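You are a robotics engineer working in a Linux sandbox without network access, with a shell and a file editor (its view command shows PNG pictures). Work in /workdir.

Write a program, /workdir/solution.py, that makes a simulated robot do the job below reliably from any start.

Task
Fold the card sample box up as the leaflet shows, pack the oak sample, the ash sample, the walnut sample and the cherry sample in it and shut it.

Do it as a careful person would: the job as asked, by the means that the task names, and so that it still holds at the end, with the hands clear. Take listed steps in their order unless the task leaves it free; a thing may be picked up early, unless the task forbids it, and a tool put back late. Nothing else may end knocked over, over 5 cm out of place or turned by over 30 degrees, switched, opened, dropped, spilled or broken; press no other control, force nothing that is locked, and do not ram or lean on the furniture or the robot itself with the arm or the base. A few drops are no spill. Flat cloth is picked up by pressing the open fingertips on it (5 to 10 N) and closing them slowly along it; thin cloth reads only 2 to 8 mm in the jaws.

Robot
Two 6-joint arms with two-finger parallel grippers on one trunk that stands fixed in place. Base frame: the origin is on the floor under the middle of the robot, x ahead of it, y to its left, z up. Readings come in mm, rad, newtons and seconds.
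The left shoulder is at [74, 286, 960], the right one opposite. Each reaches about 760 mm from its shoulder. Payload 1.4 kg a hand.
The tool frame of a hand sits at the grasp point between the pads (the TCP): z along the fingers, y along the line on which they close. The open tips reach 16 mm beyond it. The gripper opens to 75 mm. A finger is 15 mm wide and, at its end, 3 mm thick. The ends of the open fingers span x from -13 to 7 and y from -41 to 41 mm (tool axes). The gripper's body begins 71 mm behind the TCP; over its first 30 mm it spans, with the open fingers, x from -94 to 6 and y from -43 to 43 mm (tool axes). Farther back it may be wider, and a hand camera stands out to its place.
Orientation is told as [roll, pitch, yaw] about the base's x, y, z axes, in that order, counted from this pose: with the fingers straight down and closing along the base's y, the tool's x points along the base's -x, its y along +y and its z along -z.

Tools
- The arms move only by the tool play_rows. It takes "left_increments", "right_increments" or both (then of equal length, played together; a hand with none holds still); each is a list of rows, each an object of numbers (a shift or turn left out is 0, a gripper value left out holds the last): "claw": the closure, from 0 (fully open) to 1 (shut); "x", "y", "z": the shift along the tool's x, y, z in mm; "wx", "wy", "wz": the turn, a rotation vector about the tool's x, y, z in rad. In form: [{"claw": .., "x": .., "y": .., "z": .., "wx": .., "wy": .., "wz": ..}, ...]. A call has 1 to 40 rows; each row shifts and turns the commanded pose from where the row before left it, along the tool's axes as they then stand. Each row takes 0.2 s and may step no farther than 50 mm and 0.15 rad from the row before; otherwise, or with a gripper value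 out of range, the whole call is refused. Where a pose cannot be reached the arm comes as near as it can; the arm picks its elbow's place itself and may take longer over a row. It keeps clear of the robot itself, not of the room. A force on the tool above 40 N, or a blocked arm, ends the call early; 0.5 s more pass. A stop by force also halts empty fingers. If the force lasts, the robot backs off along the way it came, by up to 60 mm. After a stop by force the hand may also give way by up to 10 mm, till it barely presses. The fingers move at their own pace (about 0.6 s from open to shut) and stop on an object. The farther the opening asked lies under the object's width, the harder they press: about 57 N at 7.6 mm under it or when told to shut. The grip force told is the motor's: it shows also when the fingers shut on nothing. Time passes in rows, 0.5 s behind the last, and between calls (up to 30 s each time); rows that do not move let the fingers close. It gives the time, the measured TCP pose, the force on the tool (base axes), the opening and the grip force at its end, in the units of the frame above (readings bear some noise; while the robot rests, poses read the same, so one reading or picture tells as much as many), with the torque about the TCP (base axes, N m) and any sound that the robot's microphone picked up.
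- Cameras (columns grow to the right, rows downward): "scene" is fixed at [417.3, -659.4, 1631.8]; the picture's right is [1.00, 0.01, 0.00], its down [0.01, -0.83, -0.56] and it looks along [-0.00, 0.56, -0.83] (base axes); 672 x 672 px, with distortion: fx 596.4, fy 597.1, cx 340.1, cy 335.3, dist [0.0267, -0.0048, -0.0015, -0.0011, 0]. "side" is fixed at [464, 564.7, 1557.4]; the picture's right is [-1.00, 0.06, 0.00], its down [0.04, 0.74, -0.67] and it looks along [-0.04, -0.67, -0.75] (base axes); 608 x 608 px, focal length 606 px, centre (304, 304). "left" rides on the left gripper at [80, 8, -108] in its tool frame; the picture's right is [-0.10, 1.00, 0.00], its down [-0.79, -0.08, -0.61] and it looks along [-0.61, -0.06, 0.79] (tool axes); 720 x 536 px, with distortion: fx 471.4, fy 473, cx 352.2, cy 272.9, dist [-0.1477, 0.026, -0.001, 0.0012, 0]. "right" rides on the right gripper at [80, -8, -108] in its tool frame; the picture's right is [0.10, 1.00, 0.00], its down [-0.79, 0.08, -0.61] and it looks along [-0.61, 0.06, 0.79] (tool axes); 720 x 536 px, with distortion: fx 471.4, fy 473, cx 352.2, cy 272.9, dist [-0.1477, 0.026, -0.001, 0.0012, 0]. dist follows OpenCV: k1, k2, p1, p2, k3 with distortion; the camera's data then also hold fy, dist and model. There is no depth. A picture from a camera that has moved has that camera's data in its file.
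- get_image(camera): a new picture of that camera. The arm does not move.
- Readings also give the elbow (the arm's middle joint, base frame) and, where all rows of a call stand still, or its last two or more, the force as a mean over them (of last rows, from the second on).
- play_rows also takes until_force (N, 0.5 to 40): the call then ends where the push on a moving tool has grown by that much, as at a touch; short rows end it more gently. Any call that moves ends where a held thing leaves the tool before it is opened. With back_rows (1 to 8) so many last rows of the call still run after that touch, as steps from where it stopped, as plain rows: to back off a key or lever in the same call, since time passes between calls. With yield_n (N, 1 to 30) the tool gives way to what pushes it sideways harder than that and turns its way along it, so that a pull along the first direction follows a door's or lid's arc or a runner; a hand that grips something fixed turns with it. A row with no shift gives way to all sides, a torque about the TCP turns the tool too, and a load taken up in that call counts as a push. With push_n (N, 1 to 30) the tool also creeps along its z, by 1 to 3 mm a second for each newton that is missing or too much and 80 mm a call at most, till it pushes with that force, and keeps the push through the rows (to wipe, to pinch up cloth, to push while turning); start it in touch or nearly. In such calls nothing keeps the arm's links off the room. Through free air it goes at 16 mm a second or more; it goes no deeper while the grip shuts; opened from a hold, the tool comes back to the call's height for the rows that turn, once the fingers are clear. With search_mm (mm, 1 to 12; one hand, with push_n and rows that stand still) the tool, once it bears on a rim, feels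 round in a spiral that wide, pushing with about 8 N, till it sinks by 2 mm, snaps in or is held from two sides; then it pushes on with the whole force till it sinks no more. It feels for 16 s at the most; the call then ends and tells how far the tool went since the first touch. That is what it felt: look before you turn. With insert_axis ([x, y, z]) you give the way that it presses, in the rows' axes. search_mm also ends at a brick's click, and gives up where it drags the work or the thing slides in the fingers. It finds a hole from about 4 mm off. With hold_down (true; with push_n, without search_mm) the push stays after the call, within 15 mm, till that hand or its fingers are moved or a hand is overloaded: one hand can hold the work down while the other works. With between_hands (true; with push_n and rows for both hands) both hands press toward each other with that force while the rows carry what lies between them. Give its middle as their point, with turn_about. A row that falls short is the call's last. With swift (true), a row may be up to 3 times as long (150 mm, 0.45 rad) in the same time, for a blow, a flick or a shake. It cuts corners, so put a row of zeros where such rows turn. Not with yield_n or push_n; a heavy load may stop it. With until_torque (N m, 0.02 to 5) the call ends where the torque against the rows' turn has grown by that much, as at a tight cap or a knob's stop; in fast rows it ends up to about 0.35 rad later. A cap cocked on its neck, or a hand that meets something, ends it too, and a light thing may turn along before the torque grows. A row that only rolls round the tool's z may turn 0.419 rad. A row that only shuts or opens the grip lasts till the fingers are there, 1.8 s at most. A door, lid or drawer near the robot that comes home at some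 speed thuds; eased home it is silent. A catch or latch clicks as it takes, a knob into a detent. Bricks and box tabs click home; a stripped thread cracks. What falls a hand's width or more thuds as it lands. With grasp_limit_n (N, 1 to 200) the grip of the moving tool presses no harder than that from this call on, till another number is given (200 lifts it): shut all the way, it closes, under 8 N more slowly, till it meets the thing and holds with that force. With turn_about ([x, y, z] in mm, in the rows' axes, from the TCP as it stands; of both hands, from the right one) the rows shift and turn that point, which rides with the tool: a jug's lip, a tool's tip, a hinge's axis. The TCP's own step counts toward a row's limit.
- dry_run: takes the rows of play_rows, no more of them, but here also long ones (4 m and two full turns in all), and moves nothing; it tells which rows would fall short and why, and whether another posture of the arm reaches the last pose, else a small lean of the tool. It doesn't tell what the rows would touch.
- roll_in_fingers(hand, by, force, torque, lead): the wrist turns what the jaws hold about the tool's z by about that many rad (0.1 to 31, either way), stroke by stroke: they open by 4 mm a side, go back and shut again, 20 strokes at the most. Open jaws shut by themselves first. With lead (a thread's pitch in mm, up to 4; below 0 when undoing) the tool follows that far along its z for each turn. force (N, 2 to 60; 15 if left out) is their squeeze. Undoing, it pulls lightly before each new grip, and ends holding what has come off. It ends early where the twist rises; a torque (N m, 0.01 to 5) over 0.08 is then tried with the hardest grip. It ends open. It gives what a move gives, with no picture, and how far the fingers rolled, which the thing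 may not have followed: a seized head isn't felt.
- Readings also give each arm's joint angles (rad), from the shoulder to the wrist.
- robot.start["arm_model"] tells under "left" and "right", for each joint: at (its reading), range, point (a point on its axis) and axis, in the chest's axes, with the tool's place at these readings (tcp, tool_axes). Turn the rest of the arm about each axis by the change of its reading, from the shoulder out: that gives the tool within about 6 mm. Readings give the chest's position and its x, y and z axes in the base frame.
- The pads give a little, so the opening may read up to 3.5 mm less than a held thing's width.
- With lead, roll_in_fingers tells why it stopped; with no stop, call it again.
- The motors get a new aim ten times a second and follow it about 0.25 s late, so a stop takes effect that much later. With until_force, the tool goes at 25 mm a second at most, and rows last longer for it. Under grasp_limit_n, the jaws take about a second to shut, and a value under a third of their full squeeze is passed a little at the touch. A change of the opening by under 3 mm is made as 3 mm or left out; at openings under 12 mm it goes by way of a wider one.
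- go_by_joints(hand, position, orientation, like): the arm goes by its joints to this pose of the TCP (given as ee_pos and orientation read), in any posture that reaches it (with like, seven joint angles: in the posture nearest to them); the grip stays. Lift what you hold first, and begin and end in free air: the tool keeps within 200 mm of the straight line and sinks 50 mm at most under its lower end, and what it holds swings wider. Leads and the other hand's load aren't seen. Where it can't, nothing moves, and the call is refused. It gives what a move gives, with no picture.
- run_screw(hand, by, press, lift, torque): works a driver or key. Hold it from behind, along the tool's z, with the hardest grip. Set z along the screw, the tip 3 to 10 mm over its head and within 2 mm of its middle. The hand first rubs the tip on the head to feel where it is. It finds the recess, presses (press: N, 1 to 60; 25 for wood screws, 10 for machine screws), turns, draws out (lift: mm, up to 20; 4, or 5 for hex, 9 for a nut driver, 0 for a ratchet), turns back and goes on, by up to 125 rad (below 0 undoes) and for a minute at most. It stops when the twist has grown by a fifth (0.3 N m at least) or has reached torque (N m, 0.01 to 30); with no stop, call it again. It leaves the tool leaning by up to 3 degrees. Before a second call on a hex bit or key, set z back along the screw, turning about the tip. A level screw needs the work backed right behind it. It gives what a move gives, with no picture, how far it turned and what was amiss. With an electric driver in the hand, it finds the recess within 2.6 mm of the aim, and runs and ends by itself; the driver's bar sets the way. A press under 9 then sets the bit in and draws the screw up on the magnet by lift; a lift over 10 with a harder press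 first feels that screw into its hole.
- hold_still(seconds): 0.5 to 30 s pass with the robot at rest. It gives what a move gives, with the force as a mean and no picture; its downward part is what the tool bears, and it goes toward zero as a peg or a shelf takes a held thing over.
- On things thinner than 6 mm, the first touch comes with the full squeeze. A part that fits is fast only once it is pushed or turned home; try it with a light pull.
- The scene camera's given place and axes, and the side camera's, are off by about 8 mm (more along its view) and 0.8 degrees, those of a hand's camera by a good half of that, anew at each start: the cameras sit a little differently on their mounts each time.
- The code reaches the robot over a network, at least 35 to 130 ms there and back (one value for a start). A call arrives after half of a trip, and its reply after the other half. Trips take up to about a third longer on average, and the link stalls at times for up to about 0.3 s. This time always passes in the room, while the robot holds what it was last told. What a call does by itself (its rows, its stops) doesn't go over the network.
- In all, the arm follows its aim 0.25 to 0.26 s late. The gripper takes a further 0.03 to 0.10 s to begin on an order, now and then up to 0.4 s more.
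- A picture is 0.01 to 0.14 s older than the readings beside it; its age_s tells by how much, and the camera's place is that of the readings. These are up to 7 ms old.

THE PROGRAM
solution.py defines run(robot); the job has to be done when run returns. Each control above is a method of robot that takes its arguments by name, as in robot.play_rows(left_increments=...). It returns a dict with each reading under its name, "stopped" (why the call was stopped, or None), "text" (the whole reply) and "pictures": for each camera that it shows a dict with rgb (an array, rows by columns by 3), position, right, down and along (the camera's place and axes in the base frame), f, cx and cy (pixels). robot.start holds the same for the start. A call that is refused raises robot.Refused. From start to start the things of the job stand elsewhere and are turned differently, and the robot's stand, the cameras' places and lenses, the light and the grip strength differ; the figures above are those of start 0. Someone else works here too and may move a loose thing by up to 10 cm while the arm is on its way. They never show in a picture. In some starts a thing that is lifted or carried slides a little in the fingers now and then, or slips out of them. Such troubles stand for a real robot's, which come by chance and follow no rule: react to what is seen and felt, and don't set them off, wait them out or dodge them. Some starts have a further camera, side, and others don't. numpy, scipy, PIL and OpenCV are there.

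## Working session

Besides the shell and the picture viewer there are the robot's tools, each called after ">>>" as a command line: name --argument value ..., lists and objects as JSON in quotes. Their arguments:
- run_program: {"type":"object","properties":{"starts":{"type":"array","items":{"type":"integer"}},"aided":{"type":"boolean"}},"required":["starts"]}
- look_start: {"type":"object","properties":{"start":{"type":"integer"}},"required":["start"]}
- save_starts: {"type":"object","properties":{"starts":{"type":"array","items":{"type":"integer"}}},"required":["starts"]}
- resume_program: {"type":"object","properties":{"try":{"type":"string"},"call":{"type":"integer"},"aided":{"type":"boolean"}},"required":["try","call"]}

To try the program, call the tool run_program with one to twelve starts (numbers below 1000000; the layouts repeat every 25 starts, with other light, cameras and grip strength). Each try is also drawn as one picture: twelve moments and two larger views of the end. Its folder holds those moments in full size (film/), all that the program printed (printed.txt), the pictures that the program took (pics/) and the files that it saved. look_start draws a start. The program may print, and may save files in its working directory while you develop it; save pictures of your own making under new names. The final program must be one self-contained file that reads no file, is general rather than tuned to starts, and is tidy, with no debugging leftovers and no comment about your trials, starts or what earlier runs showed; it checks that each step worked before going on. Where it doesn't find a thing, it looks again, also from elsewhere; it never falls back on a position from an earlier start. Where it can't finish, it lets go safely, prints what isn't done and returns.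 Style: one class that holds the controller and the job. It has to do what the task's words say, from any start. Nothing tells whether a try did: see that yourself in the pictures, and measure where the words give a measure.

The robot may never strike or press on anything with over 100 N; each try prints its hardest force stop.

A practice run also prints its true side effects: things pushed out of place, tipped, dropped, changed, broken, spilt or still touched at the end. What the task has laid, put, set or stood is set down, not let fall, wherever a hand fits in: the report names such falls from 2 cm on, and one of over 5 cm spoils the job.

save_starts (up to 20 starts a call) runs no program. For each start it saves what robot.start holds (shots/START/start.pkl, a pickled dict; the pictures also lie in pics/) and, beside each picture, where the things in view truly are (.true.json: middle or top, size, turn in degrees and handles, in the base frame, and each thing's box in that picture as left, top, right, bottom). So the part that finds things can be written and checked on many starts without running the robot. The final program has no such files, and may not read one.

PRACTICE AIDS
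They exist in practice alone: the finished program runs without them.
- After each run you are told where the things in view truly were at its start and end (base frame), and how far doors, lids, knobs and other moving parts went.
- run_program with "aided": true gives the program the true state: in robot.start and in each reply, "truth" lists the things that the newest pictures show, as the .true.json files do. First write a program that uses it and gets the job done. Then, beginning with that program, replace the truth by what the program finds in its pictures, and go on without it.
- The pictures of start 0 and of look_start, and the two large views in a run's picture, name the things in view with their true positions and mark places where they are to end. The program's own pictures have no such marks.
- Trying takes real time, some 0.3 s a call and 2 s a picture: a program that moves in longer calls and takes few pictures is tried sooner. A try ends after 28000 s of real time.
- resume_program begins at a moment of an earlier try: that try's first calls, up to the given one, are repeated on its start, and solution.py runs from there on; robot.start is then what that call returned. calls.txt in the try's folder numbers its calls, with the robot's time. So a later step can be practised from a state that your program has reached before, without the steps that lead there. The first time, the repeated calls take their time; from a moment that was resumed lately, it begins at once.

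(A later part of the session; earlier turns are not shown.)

View /workdir/v/a.png

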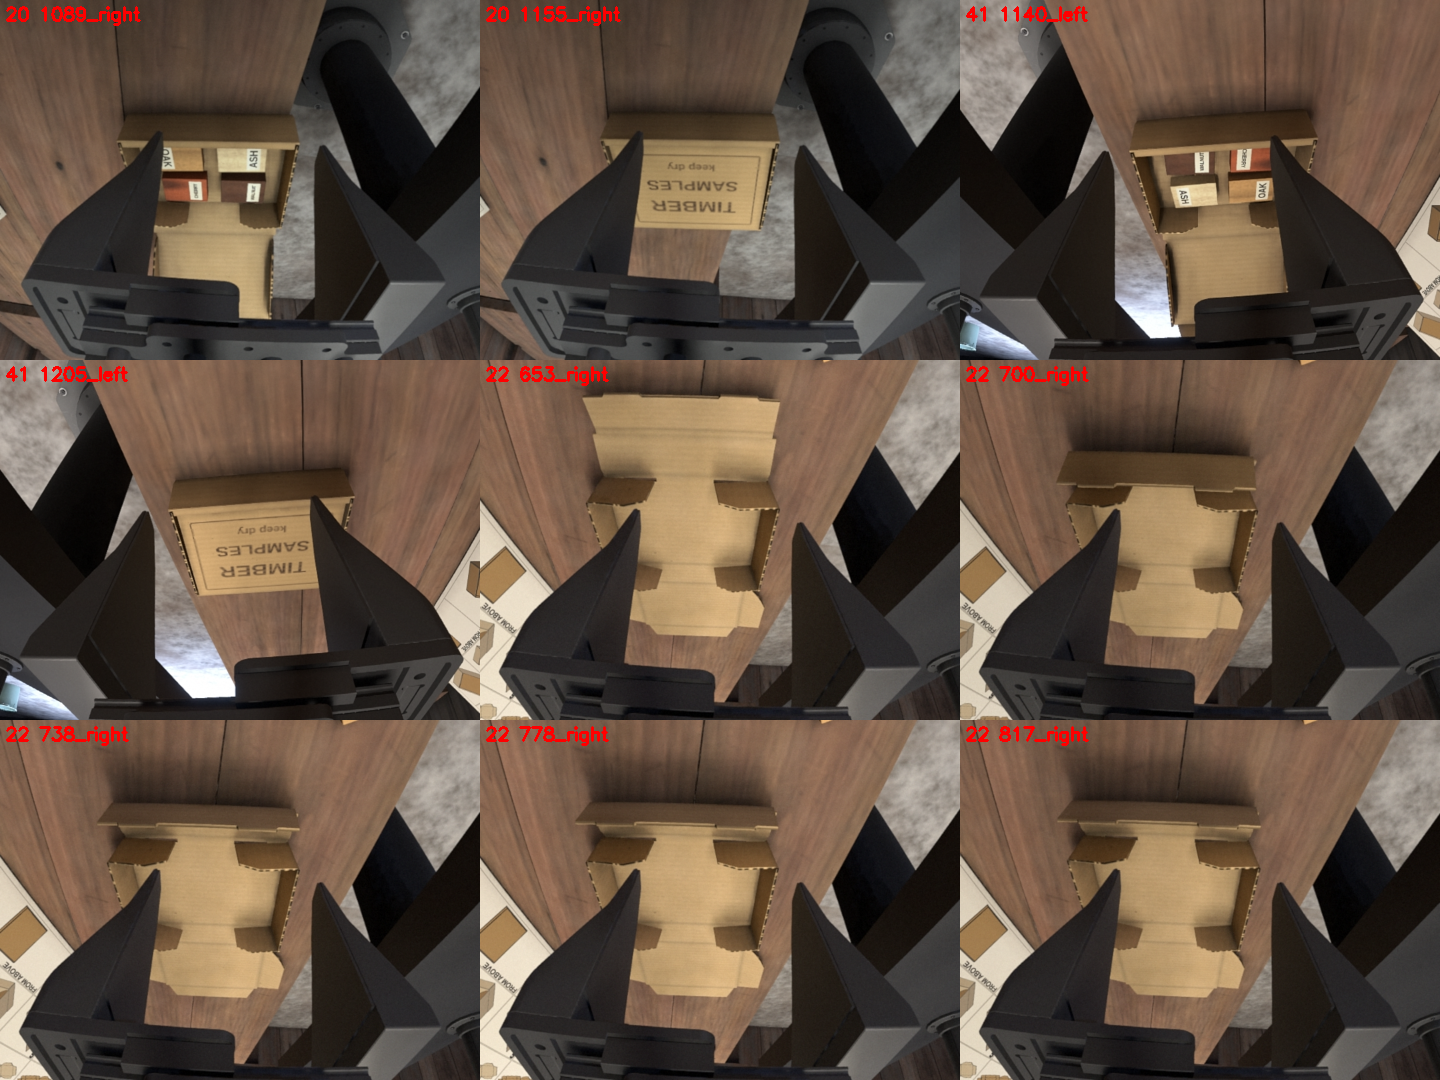

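```bash
cd /workdir && cat src/8_fold.py
```

```text
    # ------------------------------------------------------------------ sliding the box

    def toward_home(self, part):
        change = self.home - self.place
        return self.place + part * np.r_[change[:2], wrap(change[2])]

    def fingertip(self, hand, point, force=ZERO, free=()):
        """The shut fingers on a point of the base frame, leaning outward as far as the reach demands."""
        outward = (point - self.arms[hand].points[0]) * (1, 1, 0)
        lean = np.clip((size(outward) - 370) / 4.5, 0, 40)
        return Way(tool_pose(point, unit(outward) * sin(lean) - UP * cos(lean), -outward), 0, force, TIP, free)

    def pin_point(self, hand, panel_points):
        """The first of these points that lies flat on the table and within reach, here and at the working place."""
        frames = panel_frames(self.angles)
        for name, u, v in panel_points:
            ends = [carry(self.box_frame(place), (u, v, CARD)) for place in (self.place, self.home)]
            if frames[name][2, 2] > cos(5) and all(
                    end[0] > self.table_edge + 25 and self.reaches(hand, self.fingertip(hand, end)) for end in ends):
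                return np.array([u, v, CARD])
        raise RuntimeError(f'the {hand} hand cannot pin the box')

    def slide(self, attempt):
        """Pin the box near both ends with the fingertips and draw it toward its working place."""
        points = {self.front: self.pin_point(self.front, PINS[0]), self.rear: self.pin_point(self.rear, PINS[1])}
        force = min(11 + 2 * attempt, 17)

        def pin(hand, part, height=0, push=0, pull=0):
            start, point, end = (carry(self.box_frame(self.toward_home(share)), points[hand]) for share in (0, part, 1))
            return self.fingertip(hand, point + height * UP, pull * unit(end - start) - push * UP, [UP] if push else [])

        for hand in points:
            self.travel(hand, pin(hand, 0, 70))
        self.move({hand: pin(hand, 0, 8) for hand in points})
        self.move({hand: pin(hand, 0, 0, 4) for hand in points}, pace=GENTLY)
        self.move({hand: pin(hand, 0, 0, force) for hand in points})
        for hand, point in points.items():
            point[:2] = carry(invert(self.box_frame()) @ self.true_pose(hand), TIP)[:2]
        self.servo({hand: [pin(hand, part, 0, force, 0.4 * force) for part in np.linspace(0, 1, 4)] for hand in points},
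                   step=10, settle=5)
        self.move({hand: [pin(hand, 1, 0, force), pin(hand, 1), pin(hand, 1, 70)] for hand in points}, step=15)
        self.place = self.toward_home(1)

    def bring_home(self, tolerance=(12, 30, 6), flap=None):
        """Slide the box to its working place if it is off by more than this (x, y, heading), or the flap lies badly."""
        def there():
            return (abs(self.toward_home(1) - self.place) < tolerance).all() and (not flap or self.lies_well(flap))

        self.step('sliding the box to its working place', there, self.slide, self.look, tries=9)

    def lies_well(self, flap):
        """Whether a flap's crease lies on the table, and its rim well on or well off it."""
        hinge, outward, length, _ = FLAPS[flap]
        crease, rim = carry(self.box_frame(), np.r_[hinge, 0] + np.outer((0, length), outward))[:, 0] - self.table_edge
        return crease > 12 and not -7 < rim < 13

    # ------------------------------------------------------------------ folding

    def hold(self, hand, stance, force):
        """Pin the box to the table with the shut fingers at (u, v, lean along u, lean along v, camera side)."""
        def pin(height, push=0):
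            return self.stance(*stance[:2], CARD + height, *stance[2:], gap=0, force=-push * UP, free=[UP] if push else [])

        self.travel(hand, pin(80))
        self.move({hand: pin(8)})
        self.move({hand: [pin(0, 3), pin(0, force)]}, pace=GENTLY)
        way = pin(0, force)
        way.pose[:3, 3] += carry(self.true_pose(hand), TIP) - tip_of(way)
        self.holder, self.held = hand, way
        self.arms[hand].way = way

    def let_go(self, hand):
        """Take the working hand away, and then the one that holds the box."""
        self.retire(hand)
        self.move({self.holder: [raised(self.held), raised(self.held, 80)]})
        self.holder = None

    def push(self, hand, ways, **options):
        """Work along the way points while the holding hand leans against the push."""
        counter = [self.held._replace(force=self.held.force - 0.8 * way.force * (1, 1, 0)) for way in ways]
        self.servo({hand: ways, self.holder: counter}, blind=self.holder, **options)

    def pinch(self, hand, name, top=44):
        """Break a crease with one hand: one tip bears on the crease, the other pad lifts the edge."""
        hinge, outward, length, side = FLAPS[name]
        behind, wide = 2, length + 12

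        def jaws(angle, gap=None, push=0, order=None, height=0, share=1):
            span = np.array([behind + length * cos(angle), length * sin(angle) - CARD])
            way = self.way(np.r_[hinge, CARD + height] - behind * outward, outward * span[1] - UP * span[0], side,
                           gap or size(span), -push * UP, -outward)
            return way._replace(gap=order, at=way.at * (1, share, 1))

        self.travel(hand, jaws(0, wide, 0, wide, 60))
        self.move({hand: jaws(0, wide, 0, wide, 14)}, grasp_limit_n=200)
        self.servo({hand: jaws(0, wide, 0, wide, 8)}, settle=2)
        self.move({hand: [jaws(0, wide, 1, height=-2, share=0), jaws(0, wide, 8, share=0)]}, pace=GENTLY)
        self.move({hand: jaws(0, wide, 25, share=0.65)}, pace=8)
        self.move({hand: [jaws(0, None, 25, 0, share=0.65)] * 6}, grasp_limit_n=19)
        for angle in np.linspace(0, top, top // 6 + 1)[1:]:
            self.move({hand: jaws(angle, None, 25)}, turn=0.03)
            if self.read_gap(hand) < length - 9:
                break
        self.move({hand: [jaws(angle, None, 25, wide)] + [jaws(angle, wide, 25, wide)] * 2
                   + [jaws(angle, wide, 0, wide), jaws(angle, wide, 0, wide, 30), jaws(0, wide, 0, wide, 90)]})

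    def fold(self, hand, name, along, top, tilt=0, last_force=8):
        """Take a raised edge on the outer pad of the open jaws and push it over to the angle `top`."""
        hinge, outward, length, side = FLAPS[name]
        hinge, rest = np.r_[hinge, CARD / 2] + along * V, self.angles[name]

        def radial(angle):
            return outward * cos(angle) + UP * sin(angle)

        def overlap(angle):
            return length * np.interp(angle, [40, 75, 130, 165], [0.24, 0.36, 0.34, 0.24])

        def pad(point, angle, force=ZERO, free=()):
            lean, down = np.interp(angle, [20, 90], [tilt / 3, tilt]), radial(-95.5)
            return self.way(np.r_[point[:2], max(point[2], 3)], down * cos(lean) - side * sin(lean),
                            side * cos(lean) + down * sin(lean), 75, force, outward, free)

        def on_edge(angle, clearance=0):
            return hinge + length * radial(angle) - 1.5 * radial(angle + 90) - overlap(angle) * UP + clearance * outward

        def on_face(angle, clearance):
            return hinge + (length - overlap(angle)) * radial(angle) - clearance * radial(angle + 90)

        def pushing(angle):
            strain = np.clip((angle - rest) / rest, 0, 1) if rest > 30 else 1
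            if angle < 83:
                lift, inward = np.interp(angle, [20, 45], [1.5, 0]), np.interp(angle, [45, 70], [6, 3.5])
                return pad(on_edge(angle), angle, strain * (lift * UP - inward * outward), [outward] if angle < 55 else [])
            force = np.interp(angle, [135, 150], [4, last_force]) * radial(angle + 90)
            return pad(on_face(angle, np.interp(angle, [100, 170], [1.5, 2])), angle, strain * force)

        start = np.clip(rest - 4, 16, 80)
        outside = pad(on_edge(start, 16), start)
        self.travel(hand, raised(outside, 40))
        self.move({hand: raised(outside, 6)}, pace=SLOWLY)
        self.servo({hand: pad(on_edge(start, 8), start)})
        self.push(hand, [pushing(angle) for angle in np.linspace(start, top, int((top - start) / 8) + 1)], step=9)
        back = [pad(on_face(angle, 4), 90) for angle in np.linspace(top - 20, min(105, 0.57 * top + 12), 3)]
        clear = pad(hinge + outward * (22 + max(0, length * cos(top / 2) - 10)) + UP * (length - 6), 90)
        self.move({hand: back + [clear, raised(clear, 25)]})
        self.let_go(hand)

    def touch(self, name, angles, point, lean, force=0, clearance=0):
        """The shut fingers against the outer face of a panel, their tip at this point of it."""
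        panel = panel_frames(angles)[name]
        way = self.stance(*carry(panel, (*point, 0)), *lean, gap=0, force=force * panel[:3, 2])
        panel = self.box_frame() @ panel
        edges = carry(invert(panel) @ way.pose, FINGER_EDGES)
        outline = np.float32(PANELS[name].outline)
        facing = [cv2.pointPolygonTest(outline, (float(u), float(v)), True) > -1 for u, v, _ in edges]
        way.pose[:3, 3] -= (edges[facing, 2].max() + clearance) * panel[:3, 2]
        return way

    def come_down(self, hand, way):
        """Lower the fingers beside a standing wall."""
        self.travel(hand, raised(way, 65))
        self.move({hand: raised(way, 8)}, pace=SLOWLY)
        self.servo({hand: way}, step=13, settle=0)

    def fold_side(self, sign, top):
        self.hold(self.rear, (-42, 20, 0.12, -0.92, 135) if sign > 0 else (20, 55, 0.29, -0.7, 198), 19)
        self.fold(self.front, SIDES[sign] + ' side', 0 if sign > 0 else -6, top, -29 * sign)

    def hold_for_ears(self, end):
        """Hold the base from the other end; give the hand that works at this one."""
        if end == 'back':
            self.hold(self.front, (-10, -46, 0.16, 0.43, 226), 12)
            return self.rear
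        self.hold(self.rear, (4, 42, 0.11, -0.45, 172), 12)
        return self.front

    def fold_ear(self, sign, end, top):
        side, ear = f'{SIDES[sign]} side', f'{SIDES[sign]} {end} ear'
        point, start = (119 * sign, 113 if end == 'back' else -113), min(self.angles[ear], 75)

        def finger(angle, force=0, clearance=0):
            angles = {side: np.interp(angle, [110, 150], [self.angles[side], min(self.angles[side], 79)]), ear: angle}
            return self.touch(ear, angles, point, EAR_LEANS[ear], force, clearance)

        hand = self.hold_for_ears(end)
        self.come_down(hand, finger(start - 8, 0, 15))
        self.servo({hand: finger(start - 8, 0, 4)}, step=12, settle=2)
        angles = np.linspace(start + 5, top, int((top - start) / 14) + 1)
        self.push(hand, [finger(angle, min(1, (angle - start) / 30)) for angle in angles], step=12)
        last = finger(65, 0, 4)
        self.move({hand: [finger(angle, 0, 2) for angle in np.linspace(top - 20, 70, 4)] + [last, raised(last, 55)]})
        self.let_go(hand)

    def right_side(self, sign, top):
        """Push a side that the ears have tilted outward upright again."""
        side, start = SIDES[sign] + ' side', self.angles[SIDES[sign] + ' side']

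        def finger(angle, force=0, clearance=0):
            lean = EAR_LEANS[SIDES[sign] + ' front ear']
            return self.touch(side, {side: angle}, (127 * sign, -45), lean, force, clearance)

        hand = self.hold_for_ears('front')
        self.come_down(hand, finger(start - 8, 0, 16))
        self.servo({hand: finger(start - 8)}, step=9, settle=0)
        self.push(hand, [finger(start), finger(top, 2)])
        self.move({hand: [finger(75), raised(finger(75), 55)]})
        self.let_go(hand)

    def rolled(self):
        return sum(self.angles[name] for name in ROLL)

    def roll_angles(self, total, totals, walls):
        """How a total bend is shared by the front wall, its top and the inner wall."""
        wall = np.interp(total, totals, walls)
        top = max(self.angles['wall top'], np.interp(total, [22, 56, 160, 210, 240], [0, 7, 9, 16, 22]))
        return dict(zip(ROLL, (wall, top, total - wall - top)))

    def hook(self, u, angles, lean, gap, force):
        """The open jaws astride the front wall, the inner tip on the inner wall."""
        panel = panel_frames(angles)['inner wall']
        return self.way(carry(panel, (u, -162, 0)), V * sin(lean) - UP * cos(lean), -U, gap, force * panel[:3, 2], V)

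    def raise_front(self, _):
        """Get under the inner wall's edge and carry it up and over; the front wall rises behind it."""
        def angles(total):
            return self.roll_angles(total, [22, 65, 108, 155, 180], [0, 22, 58, 87, 91])

        hand, lean = self.front, V * sin(40) - UP * cos(40)
        _, v, z = carry(panel_frames(self.angles)['inner wall'], (0, -177.4, 0))
        outside, under = (self.way((0, v + shift, max(4, z - 14)), lean, gap=0) for shift in (-10, 3))
        lifting = [self.touch('inner wall', angles(total), (0, -167), (0, np.interp(total, [60, 110], [0.84, 0.58]), 180), 1.5)
                   for total in (45, 60, 75, 90, 100) if total > self.rolled()]
        rolling = [self.hook(0, angles(total), np.interp(total, [110, 180, 210, 240], [30, 27, 15, 0]),
                             np.interp(total, [100, 120, 180, 210, 240], [20, 46, 44, 39, 28]), 2)
                   for total in range(110, 221, 10)]
        self.hold(self.rear, (-10, 50, 0.11, -0.6, 172), 14)
        self.travel(hand, raised(outside, 70))
        self.move({hand: raised(outside, 12)}, grasp_limit_n=200)
        self.servo({hand: outside})
        self.push(hand, [under] + [at_least(way, TABLE + 4)._replace(force=way.force) for way in lifting] + rolling,
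                  step=12, settle=0, limit=4)
        self.move({hand: [raised(way) for way in rolling[:-8:-2]] + [raised(rolling[-7], 50)]})
        self.let_go(hand)

    def lock_front(self):
        """Roll the inner wall in, lay the palm on the fold, and work the jaws until the tabs drop into their slots."""
        hand, u, start, wall = self.front, -68, min(self.rolled(), 160), min(self.angles['front wall'], 80)

        def hooking(total, force=0):
            angles = self.roll_angles(total, [start - 14, start, 180, 210], [wall - 13, wall, 86, 89])
            lean, panels = np.interp(total, [180, 210, 240], [30, 17, 3]), panel_frames(angles)
            span = carry(panels['inner wall'], (u, -163, 0)) - carry(panels['front wall'], (u, -100, -1))
            normal = panels['front wall'][:3, 2]
            gap = np.clip(span @ normal / ((V * cos(lean) + UP * sin(lean)) @ normal), 12, 69)
            return self.hook(u, angles, lean, gap + np.interp(total, [150, 180], [6, 0]), force)

        def palm(tilt, v, z, gap, push=0):
            way = self.way((u, v, z), -UP * cos(tilt) - U * sin(tilt), gap=gap)
            return Way(way.pose, gap, -push * UP, PALM, [UP]) if push else way

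        def work(gap, push):
            self.move({hand: [palm(29, -73.2 + (gap - 9) / 3.5, 24 if push else 30, gap, push)] * 4})

        if self.angles['front wall'] < 68:
            self.clicks = 0
        self.hold(self.rear, (-10, 50, 0.11, -0.6, 172), 14)
        self.travel(hand, raised(hooking(start - 14), 40))
        self.move({hand: hooking(start - 14)}, grasp_limit_n=200)
        self.push(hand, [hooking(total, np.interp(total, [130, 180], [1, 4])) for total in np.linspace(start - 4, 230, 11)],
                  step=12, settle=0, limit=6)
        self.push(hand, [palm(12, -67, 30, 26), palm(22, -67, 28, 26), palm(29, -67, 26, 26)], limit=6)
        work(16, 0)
        for cycle in range(10):
            work(5, 24 if self.read_gap(hand) < 15.5 and cycle % 4 else 0)
            if self.clicks > 1:
                break
            work(13 + 2 * (cycle % 2), 24)
        work(3, 24)
        work(17, 28)
        self.move({hand: [palm(29, -73, 24, 40, 24)] * 3 + [palm(29, -73, 26, 40), palm(20, -73, 80, 40)]})
        self.let_go(hand)

    def fold_wing(self, sign, top):
        self.hold(self.front, (-33, 147, 0.17, 0.4, 137) if sign > 0 else (45, 172, 0.35, 0.71, 189), 21)
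        self.fold(self.rear, SIDES[sign] + ' wing', 24, top, 29, 4.5)

    def fold_flap(self, top):
        self.hold(self.front, (0, 20, 0.1, 0.3, 180), 17)
        self.fold(self.rear, 'flap', 0, top)

    def break_back(self, attempt):
        """Take the flap in the jaws and swing the lid up, pulling it straight, so that only the back wall's crease gives."""
        hand, start, top = self.rear, self.angles['back wall'], min(60 + 4 * attempt, 72)

        def jaws(angle, gap=None, force=0, out=13):
            lid, flap = (np.interp(angle, [start, 60], ends)
                         for ends in ((self.angles['lid'], 0), (self.angles['flap'] + 3, 35)))
            panel = panel_frames({'back wall': angle, 'lid': lid, 'flap': flap})['flap']
            radial = V * cos(angle) + UP * sin(angle)
            return self.way(carry(panel, (0, 267.6 + out, CARD / 2)), -panel[:3, 1], gap=gap,
                            force=force * (6 * radial + np.cross(U, radial)), free=[radial] if force else [])

        self.hold(self.front, (0, 14, 0.1, 0.53, 180), 16)
        self.travel(hand, jaws(start, 26, 0, 85))
        self.move({hand: jaws(start, 26, 0, 50)})
        self.servo({hand: jaws(start, 26)}, step=13)
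        self.move({hand: [jaws(start, 0)] * 4}, grasp_limit_n=14)
        self.push(hand, [jaws(angle, None, min(1, 0.3 + (angle - start) / 25)) for angle in np.linspace(start + 6, top, 8)],
                  step=16, settle=0, limit=4)
        self.move({hand: [jaws(angle) for angle in (50, 40, 30, 20)] + [jaws(20, 30)] * 3 + [jaws(20, 30, 0, 70)]})
        self.let_go(hand)

    def raise_back(self, attempt):
        """Push the lid up from under the flap's fold until the back wall stands, and ease it back."""
        hand, start, top = self.rear, max(6, self.angles['back wall'] - 4), min(91 + 3 * attempt, 100)

        def finger(angle, force=0):
            lean = np.interp(angle, [20, 60], [45, 35])
            fold = carry(panel_frames({'back wall': angle, 'lid': self.angles['lid']})['lid'], (0, 268.5, 0))
            return self.finger_back(fold, -lean, 15, force * (UP * sin(lean) - V * cos(lean)), -1)

        self.hold(self.front, (0, 14, 0.1, 0.53, 180), 14)
        self.travel(hand, self.shifted(finger(start), 35, 110))
        self.move({hand: self.shifted(finger(start), 25, 12)}, grasp_limit_n=200)
        self.servo({hand: self.shifted(finger(start), 8, 0)}, step=13)
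        self.push(hand, [finger(angle, 0.8) for angle in np.linspace(start, top, 11)], step=18, settle=0, limit=4)
        last = finger(30)
        self.move({hand: [finger(angle) for angle in range(80, 29, -10)] + [self.shifted(last, 25, 0), self.shifted(last, 35, 90)]})
        self.let_go(hand)

    # ------------------------------------------------------------------ shutting

    def finger_back(self, point, lean, depth, force=ZERO, facing=1):
        """The shut fingers leaning along v, their back (toward the lid or away) on this point, `depth` from the tip."""
        way = self.way(point, V * sin(lean) - UP * cos(lean), gap=0, force=force)
        at = TIP + (0, facing * np.sign(way.pose[:3, 1] @ heading(self.place[2])) * thickness(depth), -depth)
        return way._replace(pose=way.pose @ frame(origin=TIP - at), at=at)

    def on_lid(self, total, force=0, forward=0):
        """The open jaws behind the lid: one finger's back pushes it, the other keeps the back wall from leaning out."""
        wall = min(90, total - self.angles['lid'])
        lean = np.interp(total - wall, [0, 68, 90], [35, 32, 26])
        reach = np.interp(total, [30, 60, 90, 120, 135, 158, 180], [128, 118, 105, 86, 70, 58, 60])
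        if self.angles['lid'] > 20:
            reach = np.interp(wall, [80, 90], [22, reach])
        lid = self.posed(self.place, {'back wall': wall, 'lid': total - wall})['lid']
        pose, toward_lid = self.way(ZERO, -V * sin(lean) - UP * cos(lean)).pose, heading(self.place[2])
        depths, gap = np.arange(64.0), np.interp(total, [154, 158, 170, 180], [75, 69, 69, 75])
        back = TIP - np.outer(depths, UP) - np.outer(gap / 2 + thickness(depths), V) * np.sign(pose[:3, 1] @ toward_lid)
        pose[:3, 3] += carry(lid, (0, 124.5 + reach, 0)) - carry(pose, back[0])
        local = carry(invert(lid) @ pose, back)
        contact = np.argmax(np.where(local[:, 1] < 268.5, local[:, 2], -99))
        pose[:3, 3] -= local[contact, 2] * lid[:3, 2]
        return Way(pose, gap, force * lid[:3, 2] - forward * toward_lid, back[contact])

    def shut(self, _):
        """Lower the lid against a stop, bend the flap in by its edge, guide it past the front wall and press."""
        front, rear, start = self.front, self.rear, self.angles['back wall'] + self.angles['lid'] - 5

        def stop(v, z):
            return self.way((0, v, z), (0, 1, -1), gap=0)

        def on_flap(angle, force=0, clearance=0):
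            edge = carry(panel_frames({'back wall': 90, 'lid': 68, 'flap': angle})['flap'], (0, 308.3, 0))
            return self.finger_back(edge - clearance * V, np.interp(angle, [70, 110], [6, 24]), 11,
                                    force * (V - UP * np.interp(angle, [50, 90], [0.35, 0])))

        def lid_lag():
            way = self.arms[rear].way
            return (carry(self.true_pose(rear), way.at) - carry(way.pose, way.at))[2]

        self.travel(front, stop(-101, 90))
        self.move({front: stop(-86, 30)}, grasp_limit_n=200)
        self.servo({front: stop(-80, 30)})
        self.travel(rear, self.shifted(self.on_lid(start), 90, 80))
        self.move({rear: [self.shifted(self.on_lid(start), distance, 0) for distance in (70, 15)]}, grasp_limit_n=200)
        self.servo({rear: [self.on_lid(total, 1) for total in (*np.linspace(start, 154, 10), 158)]},
                   step=16, settle=1, limit=4)
        if lid_lag() > 18:
            raise RuntimeError('the lid does not come down')
        self.move({front: [stop(-125, 35), on_flap(50, 0, 30), on_flap(50, 0, 12)]})
        self.servo({front: on_flap(50, 0, 7)})
        bends = [(50, 1), (60, 2), (72, 2.5), (85, 3), (100, 3), (112, 3)]
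        self.servo({front: [on_flap(*bend) for bend in bends], rear: [self.on_lid(158, 1.5, force) for _, force in bends]},
                   step=5, settle=0, limit=4)
        for v, z in ((-57, 51), (-51, 50), (-47, 54), (-47, 47)):
            self.servo({front: self.finger_back((0, v, z), 28, 0, 3 * V),
                        rear: [self.on_lid(total, force, 3) for total, force in ((162, 5), (166, 7), (170, 8))]},
                       step=3, settle=0, limit=4)
            if lid_lag() < 4:
                break
        self.move({front: [self.finger_back((0, v, z), 30, 0) for v, z in ((-70, 60), (-100, 75), (-160, 120))],
                   rear: self.on_lid(170, 5)})
        self.servo({rear: [self.on_lid(175, 7), self.on_lid(180, 10)]}, settle=0, limit=4)
        self.move({rear: [self.on_lid(180, 18)] * 2})
        self.move({rear: [self.shifted(self.on_lid(180), *shift) for shift in ((0, 0), (8, 10), (30, 90))]})
```

```bash
cd /workdir && cat tr.sh; ./tr.sh 68 22 620 700 f | cut -c1-190; grep -h "raise_front>" runs/06[4-8]_start*/log.txt | cut -c1-90
```

```text
#!/bin/sh
# tr.sh RUN START FROM TO [f|r|b]
awk -v a=$3 -v b=$4 '$1>=a && $1<=b' runs/$1_start$2/trace.txt | python3 -c "
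import sys,re
w='${5:-b}'; last={}
for l in sys.stdin:
    p=[x.strip() for x in l.split('|')]; A=dict(re.findall(r'(\w+)=(-?\d+)',p[3])); box=p[3].split()[1]
    ch=' '.join('%s=%s'%(k,v) for k,v in A.items() if abs(int(v)-int(last.get(k,0)))>1)
    for k,v in A.items():
        if abs(int(v)-int(last.get(k,0)))>1: last[k]=v
    print(p[0].split()[0],p[1] if w in 'fb' else '',p[2] if w in 'rb' else '',box,ch)
"
711 raise_front> [3,2,2] fw=48 iw=63 ffe=88 | wt+8 iw-8
610 raise_front> [-1,7,-1] fw=39 | wt+6 iw-7
649 raise_front> [-1,8,-1] fw=56 wt=8 iw=35 fs=75 ns=74 | 
801 raise_front> [1,5,0] fw=49 iw=62 nfe=89 | wt+7 iw-7
681 raise_front> [10,0,-5] fw=48 iw=63 | wt+19 iw-18
558 raise_front> [8,1,0] fw=39 | 
598 raise_front> [8,1,0] fw=52 wt=8 iw=48 | 
651 raise_front> [6,-4,-1] fw=48 iw=63 | wt+5 iw-6
727 raise_front> [-1,2,-1] fw=41 ns=82 | fw+12 iw-28
773 raise_front> [-1,2,-1] fw=53 wt=6 iw=50 | wt+6 iw-8
634 raise_front> [3,-1,-1] fw=38 | 
676 raise_front> [3,-2,-1] fw=52 wt=6 iw=58 ffe=89 | wt+8 iw-12
785 raise_front> [0,-1,1] fw=38 ns=82 | 
827 raise_front> [0,-1,1] fw=52 wt=6 iw=58 | wt+13 iw-16
664 raise_front> [10,-1,3] fw=42 ns=83 | iw-6
703 raise_front> [10,-2,3] fw=53 wt=9 iw=47 | wt+5 iw-7
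656 raise_front> [6,9,1] fw=36 ns=84 | fw+10 iw-22
701 raise_front> [6,10,1] fw=52 iw=61 | wt+12 iw-23
719 raise_front> [8,4,1] fw=47 iw=66 ffe=88 | wt+8 iw-9
618 raise_front> [5,-1,0] fw=48 iw=66 ffe=88 | wt+13 iw-13
602 raise_front> [3,0,1] fw=50 iw=48 ns=82 | wt+10 iw-10
624 raise_front> [7,-7,2] fw=35 iw=64 | wt+20 iw-18
712 raise_front> [5,1,2] fw=49 iw=63 | wt+10 iw-10
655 raise_front> [8,-6,2] fw=49 iw=62 | wt+18 iw-16
677 raise_front> [5,2,1] fw=49 iw=64 ns=85 | wt+16 iw-16 nbe-6
690 raise_front> [6,-1,2] fw=48 iw=63 ffe=88 | wt+18 iw-23
608 raise_front> [10,-5,4] fw=49 iw=67 nfe=88 | wt+23 iw-24
690 raise_front> [10,-9,1] fw=51 iw=60 | wt+17 iw-15 nbe-5
665 raise_front> [4,3,1] fw=48 iw=63 ns=86 | wt+13 iw-13
614 raise_front> [0,5,2] fw=38 | iw-8
654 raise_front> [0,5,2] fw=54 wt=9 iw=40 | 
659 raise_front> [7,0,-3] fw=48 iw=64 | wt+15 iw-17
588 raise_front> [8,-2,5] fw=48 iw=64 ffe=88 | wt+8 iw-10
639 raise_front> [11,-9,2] fw=48 iw=62 | wt+18 iw-16
657 raise_front> [5,4,3] fw=32 iw=60 | wt+19 iw-17
694 raise_front> [5,4,3] fw=24 iw=56 | wt+18 iw-16
733 raise_front> [5,3,3]  | wt+20 iw-18
772 raise_front> [6,2,3]  | wt+21 iw-19
668 raise_front> [4,-2,0] fw=49 iw=62 | wt+21 iw-22
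582 raise_front> [0,3,2] fw=50 iw=49 | wt+10 iw-9
686 raise_front> [9,-1,-3] fw=48 iw=61 | wt+16 iw-17
688 raise_front> [4,0,-2] fw=48 iw=64 | wt+6 iw-6awk: fatal: cannot open file `runs/68_start22/trace.txt' for reading: No such file or directory
```

```bash
cd /workdir && ./tr.sh 068 22 620 694 f | cut -c1-170; echo; ./tr.sh 068 21 600 660 f | cut -c1-170 | tail -34
```

```text
620 p[0,-177,6] e[0,0,0] F[0,1,0] w[0,0,0] g0/0  [-1,0,0] iw=27 fs=82 ffe=88 fbe=82 ns=81 nfe=88 nbe=92
621 p[0,-170,6] e[1,0,1] F[0,0,0] w[0,0,0] g0/0  [-1,0,0] 
622 p[0,-167,15] e[1,0,-1] F[0,1,1] w[0,0,0] g0/0  [-1,0,0] fw=2
623 p[0,-163,25] e[1,1,1] F[-1,1,1] w[0,0,1] g0/0  [-1,0,0] fw=6 wt=3 iw=32
624 p[0,-160,34] e[1,2,1] F[-1,1,2] w[0,1,1] g0/0  [-1,0,0] fw=10 iw=35
625 p[0,-154,42] e[0,0,1] F[-1,1,1] w[0,0,1] g0/0  [-1,0,0] fw=12 wt=6 iw=38
626 p[0,-149,49] e[-1,0,-1] F[-1,1,1] w[0,1,1] g0/0  [-1,0,0] fw=15 iw=40
627 p[0,-143,56] e[-1,-5,-4] F[0,2,0] w[0,1,1] g0/0  [-1,0,0] iw=42
628 p[0,-136,63] e[-1,-3,-3] F[0,2,0] w[0,1,1] g0/0  [-1,0,0] fw=23 wt=8
629 p[0,-128,69] e[-1,-1,0] F[0,2,0] w[0,2,1] g0/0  [-1,0,0] fw=32 iw=44
630 p[0,-120,75] e[-1,0,0] F[0,2,0] w[0,2,1] g0/0  [-1,0,0] fw=40
631 p[0,-113,78] e[0,1,1] F[0,2,0] w[0,2,1] g0/0  [-1,0,0] fw=45
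632 p[0,-107,80] e[1,0,2] F[0,2,-1] w[0,2,0] g0/0  [-1,0,0] fw=49
633 p[0,-95,78] e[0,7,8] F[0,3,-4] w[0,2,-1] g33/0  [-1,0,0] fw=54 wt=11 iw=55
634 p[0,-84,79] e[0,3,4] F[0,3,-5] w[0,2,-2] g46/0  [-1,0,0] iw=62
635 p[0,-74,78] e[0,-1,-1] F[0,2,-5] w[0,1,-3] g46/0  [-1,0,0] iw=73
636 p[0,-65,76] e[0,-3,-3] F[0,2,-4] w[0,1,-3] g46/0  [-1,0,0] fw=56 iw=80
637 p[0,-56,73] e[0,-5,-1] F[0,3,-5] w[0,1,-3] g46/0  [-1,0,0] fw=62
638 p[0,-49,68] e[0,-12,1] F[0,7,-9] w[0,2,-4] g46/0  [-1,0,0] fw=60 iw=84
639 p[0,-46,63] e[0,-16,4] F[0,10,-12] w[0,3,-5] g46/1  [-1,0,0] fw=58 iw=87
640 p[0,-44,58] e[0,-23,5] F[1,11,-13] w[0,3,-5] g46/1  [-1,0,0] fw=52 iw=96
641 p[0,-44,55] e[0,-25,4] F[1,10,-11] w[0,3,-4] g43/3  [-1,0,0] iw=101
642 p[0,-44,52] e[0,-24,6] F[0,10,-13] w[0,3,-4] g43/3  [-1,0,0] 
643 p[0,-44,50] e[0,-24,8] F[0,10,-13] w[0,3,-4] g40/4  [-1,0,0] nfe=91
644 p[0,-45,47] e[0,-22,10] F[0,9,-15] w[0,2,-5] g40/4  [-1,0,0] fw=54 ffe=90
645 p[0,-46,44] e[0,-20,12] F[0,8,-14] w[0,2,-5] g40/4  [-1,0,0] fw=56 iw=103 ffe=93 ns=83 nfe=95
646 p[0,-46,42] e[0,-18,14] F[0,7,-15] w[0,2,-5] g40/3  [-1,0,0] fs=84 nfe=97
647 p[0,-48,40] e[0,-17,16] F[0,6,-13] w[0,1,-5] g36/4  [-1,0,0] fw=59 ffe=96
648 p[0,-49,37] e[0,-15,17] F[0,5,-14] w[0,1,-5] g36/3  [-1,0,0] fw=61 ffe=98 ns=85 nfe=100
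649 p[0,-49,118] e[-1,-5,1] F[0,0,2] w[0,0,0] g44/0  [-1,0,0] fw=32 iw=60 fs=82 ffe=88 ns=81 nfe=88
650 p[-31,-177,180] e[-3,-1,1] F[0,0,1] w[0,0,0] g44/0  [-1,0,0] 
651 p[-31,-177,180] e[-4,-1,1] F[0,0,2] w[0,0,0] g75/0  [-1,0,0] 
652 p[-31,-177,180] e[-4,-1,1] F[0,0,2] w[0,0,0] g75/0  [-1,0,0] 
653 p[-31,-177,180] e[-4,-1,1] F[0,0,2] w[0,0,0] g75/0  [-1,0,0] Nw=16
654 p[-31,-177,180] e[-4,-2,1] F[0,0,2] w[0,0,0] g75/0  [-1,0,0] 
658 p[-31,-178,180] e[-4,-2,1] F[0,0,2] w[0,0,0] g75/0  [-1,0,0] 
659 p[-31,-178,180] e[-4,-2,1] F[0,0,2] w[0,0,0] g75/0  [-1,0,0] 
660 p[-31,-178,180] e[-5,-2,2] F[0,0,2] w[0,0,0] g75/0  [-1,0,0] 
661 p[0,-132,132] e[1,1,1] F[1,-1,2] w[0,0,0] g0/38  [-1,0,0] 
662 p[0,-132,74] e[-1,0,1] F[0,0,0] w[0,0,0] g0/38  [-1,0,0] 
663 p[0,-132,68] e[-2,1,2] F[0,0,1] w[0,0,0] g0/38  [-1,0,0] 
664 p[0,-132,62] e[-1,0,0] F[0,0,1] w[0,0,0] g0/38  [-1,0,0] 
665 p[0,-125,62] e[0,0,0] F[0,1,-1] w[0,0,0] g0/39  [-1,0,0] 
666 p[0,-119,62] e[1,-1,1] F[0,2,-1] w[0,0,0] g0/38  [-1,0,0] fw=35
667 p[0,-114,69] e[0,0,0] F[0,1,0] w[0,1,0] g0/38  [-1,0,0] fw=38 iw=63
668 p[0,-110,75] e[-1,2,-1] F[0,1,0] w[0,1,-1] g0/39  [-1,0,0] fw=40 wt=2 iw=68
669 p[0,-106,81] e[2,4,2] F[0,0,0] w[0,1,0] g0/39  [-1,0,0] fw=32 iw=60
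670 p[0,-93,79] e[-3,4,1] F[0,1,-2] w[0,1,-1] g33/0  [-1,0,0] fw=25 iw=58
671 p[0,-83,79] e[-1,1,-1] F[0,1,-2] w[0,0,-1] g46/0  [-1,0,0] fw=22 iw=56
672 p[0,-73,78] e[1,-2,-3] F[0,1,-1] w[0,0,-1] g46/0  [-1,0,0] fw=24
673 p[0,-63,76] e[0,-2,-1] F[0,0,-1] w[0,0,-1] g46/0  [-1,0,0] 
674 p[0,-54,72] e[0,-2,-1] F[0,0,-1] w[0,0,-1] g46/0  [-1,0,0] 
675 p[0,-48,68] e[1,-3,-1] F[0,1,-2] w[0,0,-1] g46/0  [-1,0,0] 
676 p[0,-45,63] e[0,-3,-2] F[0,1,-2] w[0,0,-1] g46/0  [-1,0,0] 
677 p[0,-43,57] e[0,-3,-1] F[0,1,-3] w[0,0,-1] g46/0  [-1,0,0] 
678 p[0,-43,55] e[-1,-1,-3] F[0,0,-1] w[0,0,-1] g42/0  [-1,0,0] 
679 p[0,-43,52] e[-1,-1,-2] F[0,0,0] w[0,0,0] g42/0  [-1,0,0] 
680 p[0,-43,49] e[1,-1,0] F[0,0,1] w[0,0,0] g42/0  [-1,0,0] 
681 p[0,-44,47] e[0,-1,0] F[0,0,0] w[0,0,0] g42/0  [-1,0,0] 
682 p[0,-45,44] e[3,-1,2] F[0,0,0] w[0,0,0] g39/0  [-1,0,0] 
683 p[0,-46,42] e[2,-1,1] F[0,0,0] w[0,0,-1] g39/0  [-1,0,0] 
684 p[0,-47,40] e[-1,-1,0] F[0,0,1] w[0,0,-1] g35/0  [-1,0,0] 
685 p[0,-49,37] e[-2,-1,-1] F[0,0,2] w[0,0,-1] g35/0  [-1,0,0] 
686 p[0,-48,118] e[-2,0,2] F[0,-2,4] w[0,0,0] g44/0  [-1,0,0] 
687 p[-31,-178,180] e[-2,-1,1] F[0,-1,0] w[0,0,0] g44/0  [-1,0,0] 
688 p[-31,-178,180] e[-2,-1,2] F[0,0,0] w[0,0,0] g75/0  [-1,0,0] 
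689 p[-31,-178,180] e[-2,-1,2] F[0,0,0] w[0,0,0] g75/0  [-1,-1,0] 
690 p[-31,-178,180] e[-3,-1,2] F[0,0,1] w[0,0,0] g75/0  [-1,0,0] 
691 p[-31,-178,180] e[-3,-1,2] F[0,0,1] w[0,0,0] g75/0  [-1,0,0] 

624 p[0,-44,52] e[1,-1,0] F[-1,0,-3] w[-1,0,-2] g42/1  [0,-1,0] 
625 p[0,-44,50] e[0,0,0] F[-1,0,-4] w[-1,0,-2] g42/1  [0,-1,0] iw=97 ffe=93
626 p[0,-45,47] e[1,1,2] F[-1,0,-4] w[-1,0,-2] g42/1  [0,-1,0] fw=84
627 p[0,-46,44] e[0,2,2] F[0,0,-4] w[-1,-1,-2] g39/2  [0,-1,0] iw=102
628 p[0,-46,42] e[1,2,3] F[0,-1,-5] w[-1,-1,-3] g39/1  [0,-1,0] iw=104 fs=85
629 p[0,-48,40] e[0,2,3] F[-1,-1,-6] w[-1,-1,-3] g36/2  [0,-1,0] iw=109 ffe=91
630 p[0,-49,37] e[0,2,1] F[-1,-2,-6] w[0,-1,-4] g36/1  [0,-1,0] fw=86 iw=114 ffe=89
631 p[0,-49,118] e[1,-1,-2] F[0,-1,3] w[0,0,0] g44/0  [0,-1,0] fw=48 iw=62 fs=83 nfe=83
632 p[-29,-167,180] e[-1,0,0] F[0,-1,-1] w[0,0,0] g44/0  [0,-1,0] 
633 p[-29,-167,180] e[-1,0,-1] F[0,-1,0] w[0,0,0] g75/0  [0,-1,0] 
634 p[-29,-167,180] e[-1,0,-1] F[0,-1,0] w[0,0,0] g75/0  [0,-2,0] 
635 p[-29,-167,180] e[-1,0,-1] F[0,-1,0] w[0,0,0] g75/0  [1,-2,0] Nw=17
636 p[-29,-167,180] e[-1,0,-1] F[0,-1,0] w[0,0,0] g75/0  [1,-2,0] 
640 p[-30,-165,180] e[-1,0,-1] F[0,-1,0] w[0,0,0] g75/0  [-1,0,0] 
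641 p[-30,-165,180] e[-1,0,-1] F[0,-1,0] w[0,0,0] g75/0  [-1,0,0] 
642 p[-30,-165,180] e[-1,0,-1] F[0,-1,0] w[0,0,0] g75/0  [-1,0,0] 
643 p[-68,-119,104] e[0,1,-2] F[0,-1,1] w[0,0,0] g43/0  [-1,0,0] 
644 p[-68,-119,64] e[-1,1,-2] F[0,-1,1] w[0,0,0] g43/0  [-1,0,0] 
645 p[-68,-113,66] e[-1,3,-2] F[0,0,0] w[0,0,0] g40/0  [-1,0,0] 
646 p[-68,-108,69] e[1,2,1] F[0,0,0] w[0,0,1] g40/0  [-1,0,0] 
647 p[-68,-102,71] e[1,0,1] F[0,1,-1] w[0,0,1] g40/0  [-1,0,0] fw=50
648 p[-68,-96,72] e[0,0,0] F[0,1,-1] w[0,0,0] g40/0  [-1,0,0] fw=54 iw=64
649 p[-68,-84,73] e[1,0,1] F[0,1,0] w[0,0,0] g40/0  [-1,0,0] fw=61 wt=2 iw=68 nfe=85
650 p[-68,-74,71] e[0,0,-1] F[0,0,0] w[0,0,-1] g42/0  [-1,-1,0] fw=68 iw=75
651 p[-68,-64,68] e[1,-3,0] F[0,2,-3] w[0,0,-2] g42/0  [-1,-1,0] fw=73 iw=78 nfe=87
652 p[-68,-55,63] e[0,-2,-4] F[0,2,-4] w[0,0,-3] g40/0  [-1,-1,0] fw=79 wt=6 iw=92
653 p[-68,-47,57] e[0,-6,-4] F[0,2,-6] w[0,-1,-3] g40/0  [-1,-1,0] fw=83 iw=100
654 p[-68,-47,54] e[0,-3,-2] F[0,1,-5] w[0,-1,-2] g40/0  [-1,-1,0] fw=86 nfe=89
655 p[-68,-47,50] e[0,-3,-1] F[0,1,-5] w[0,-1,-2] g40/0  [-1,-1,0] iw=102
656 p[-68,-47,47] e[0,-1,1] F[0,1,-4] w[0,-1,-2] g36/1  [-1,-1,0] wt=8 iw=105
657 p[-68,-47,44] e[0,-1,1] F[0,0,-4] w[0,-1,-2] g36/0  [-1,-1,0] fw=89 iw=108
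658 p[-68,-49,41] e[-1,1,2] F[0,-1,-3] w[0,-1,-2] g31/1  [-1,-1,0] iw=113
659 p[-68,-50,38] e[-1,2,2] F[0,-2,-2] w[0,-1,-3] g31/1  [-1,-1,0] iw=115
660 p[-68,-52,36] e[-1,2,3] F[0,-2,-5] w[0,-2,-3] g27/4  [-1,-1,0] wt=10 iw=119
```

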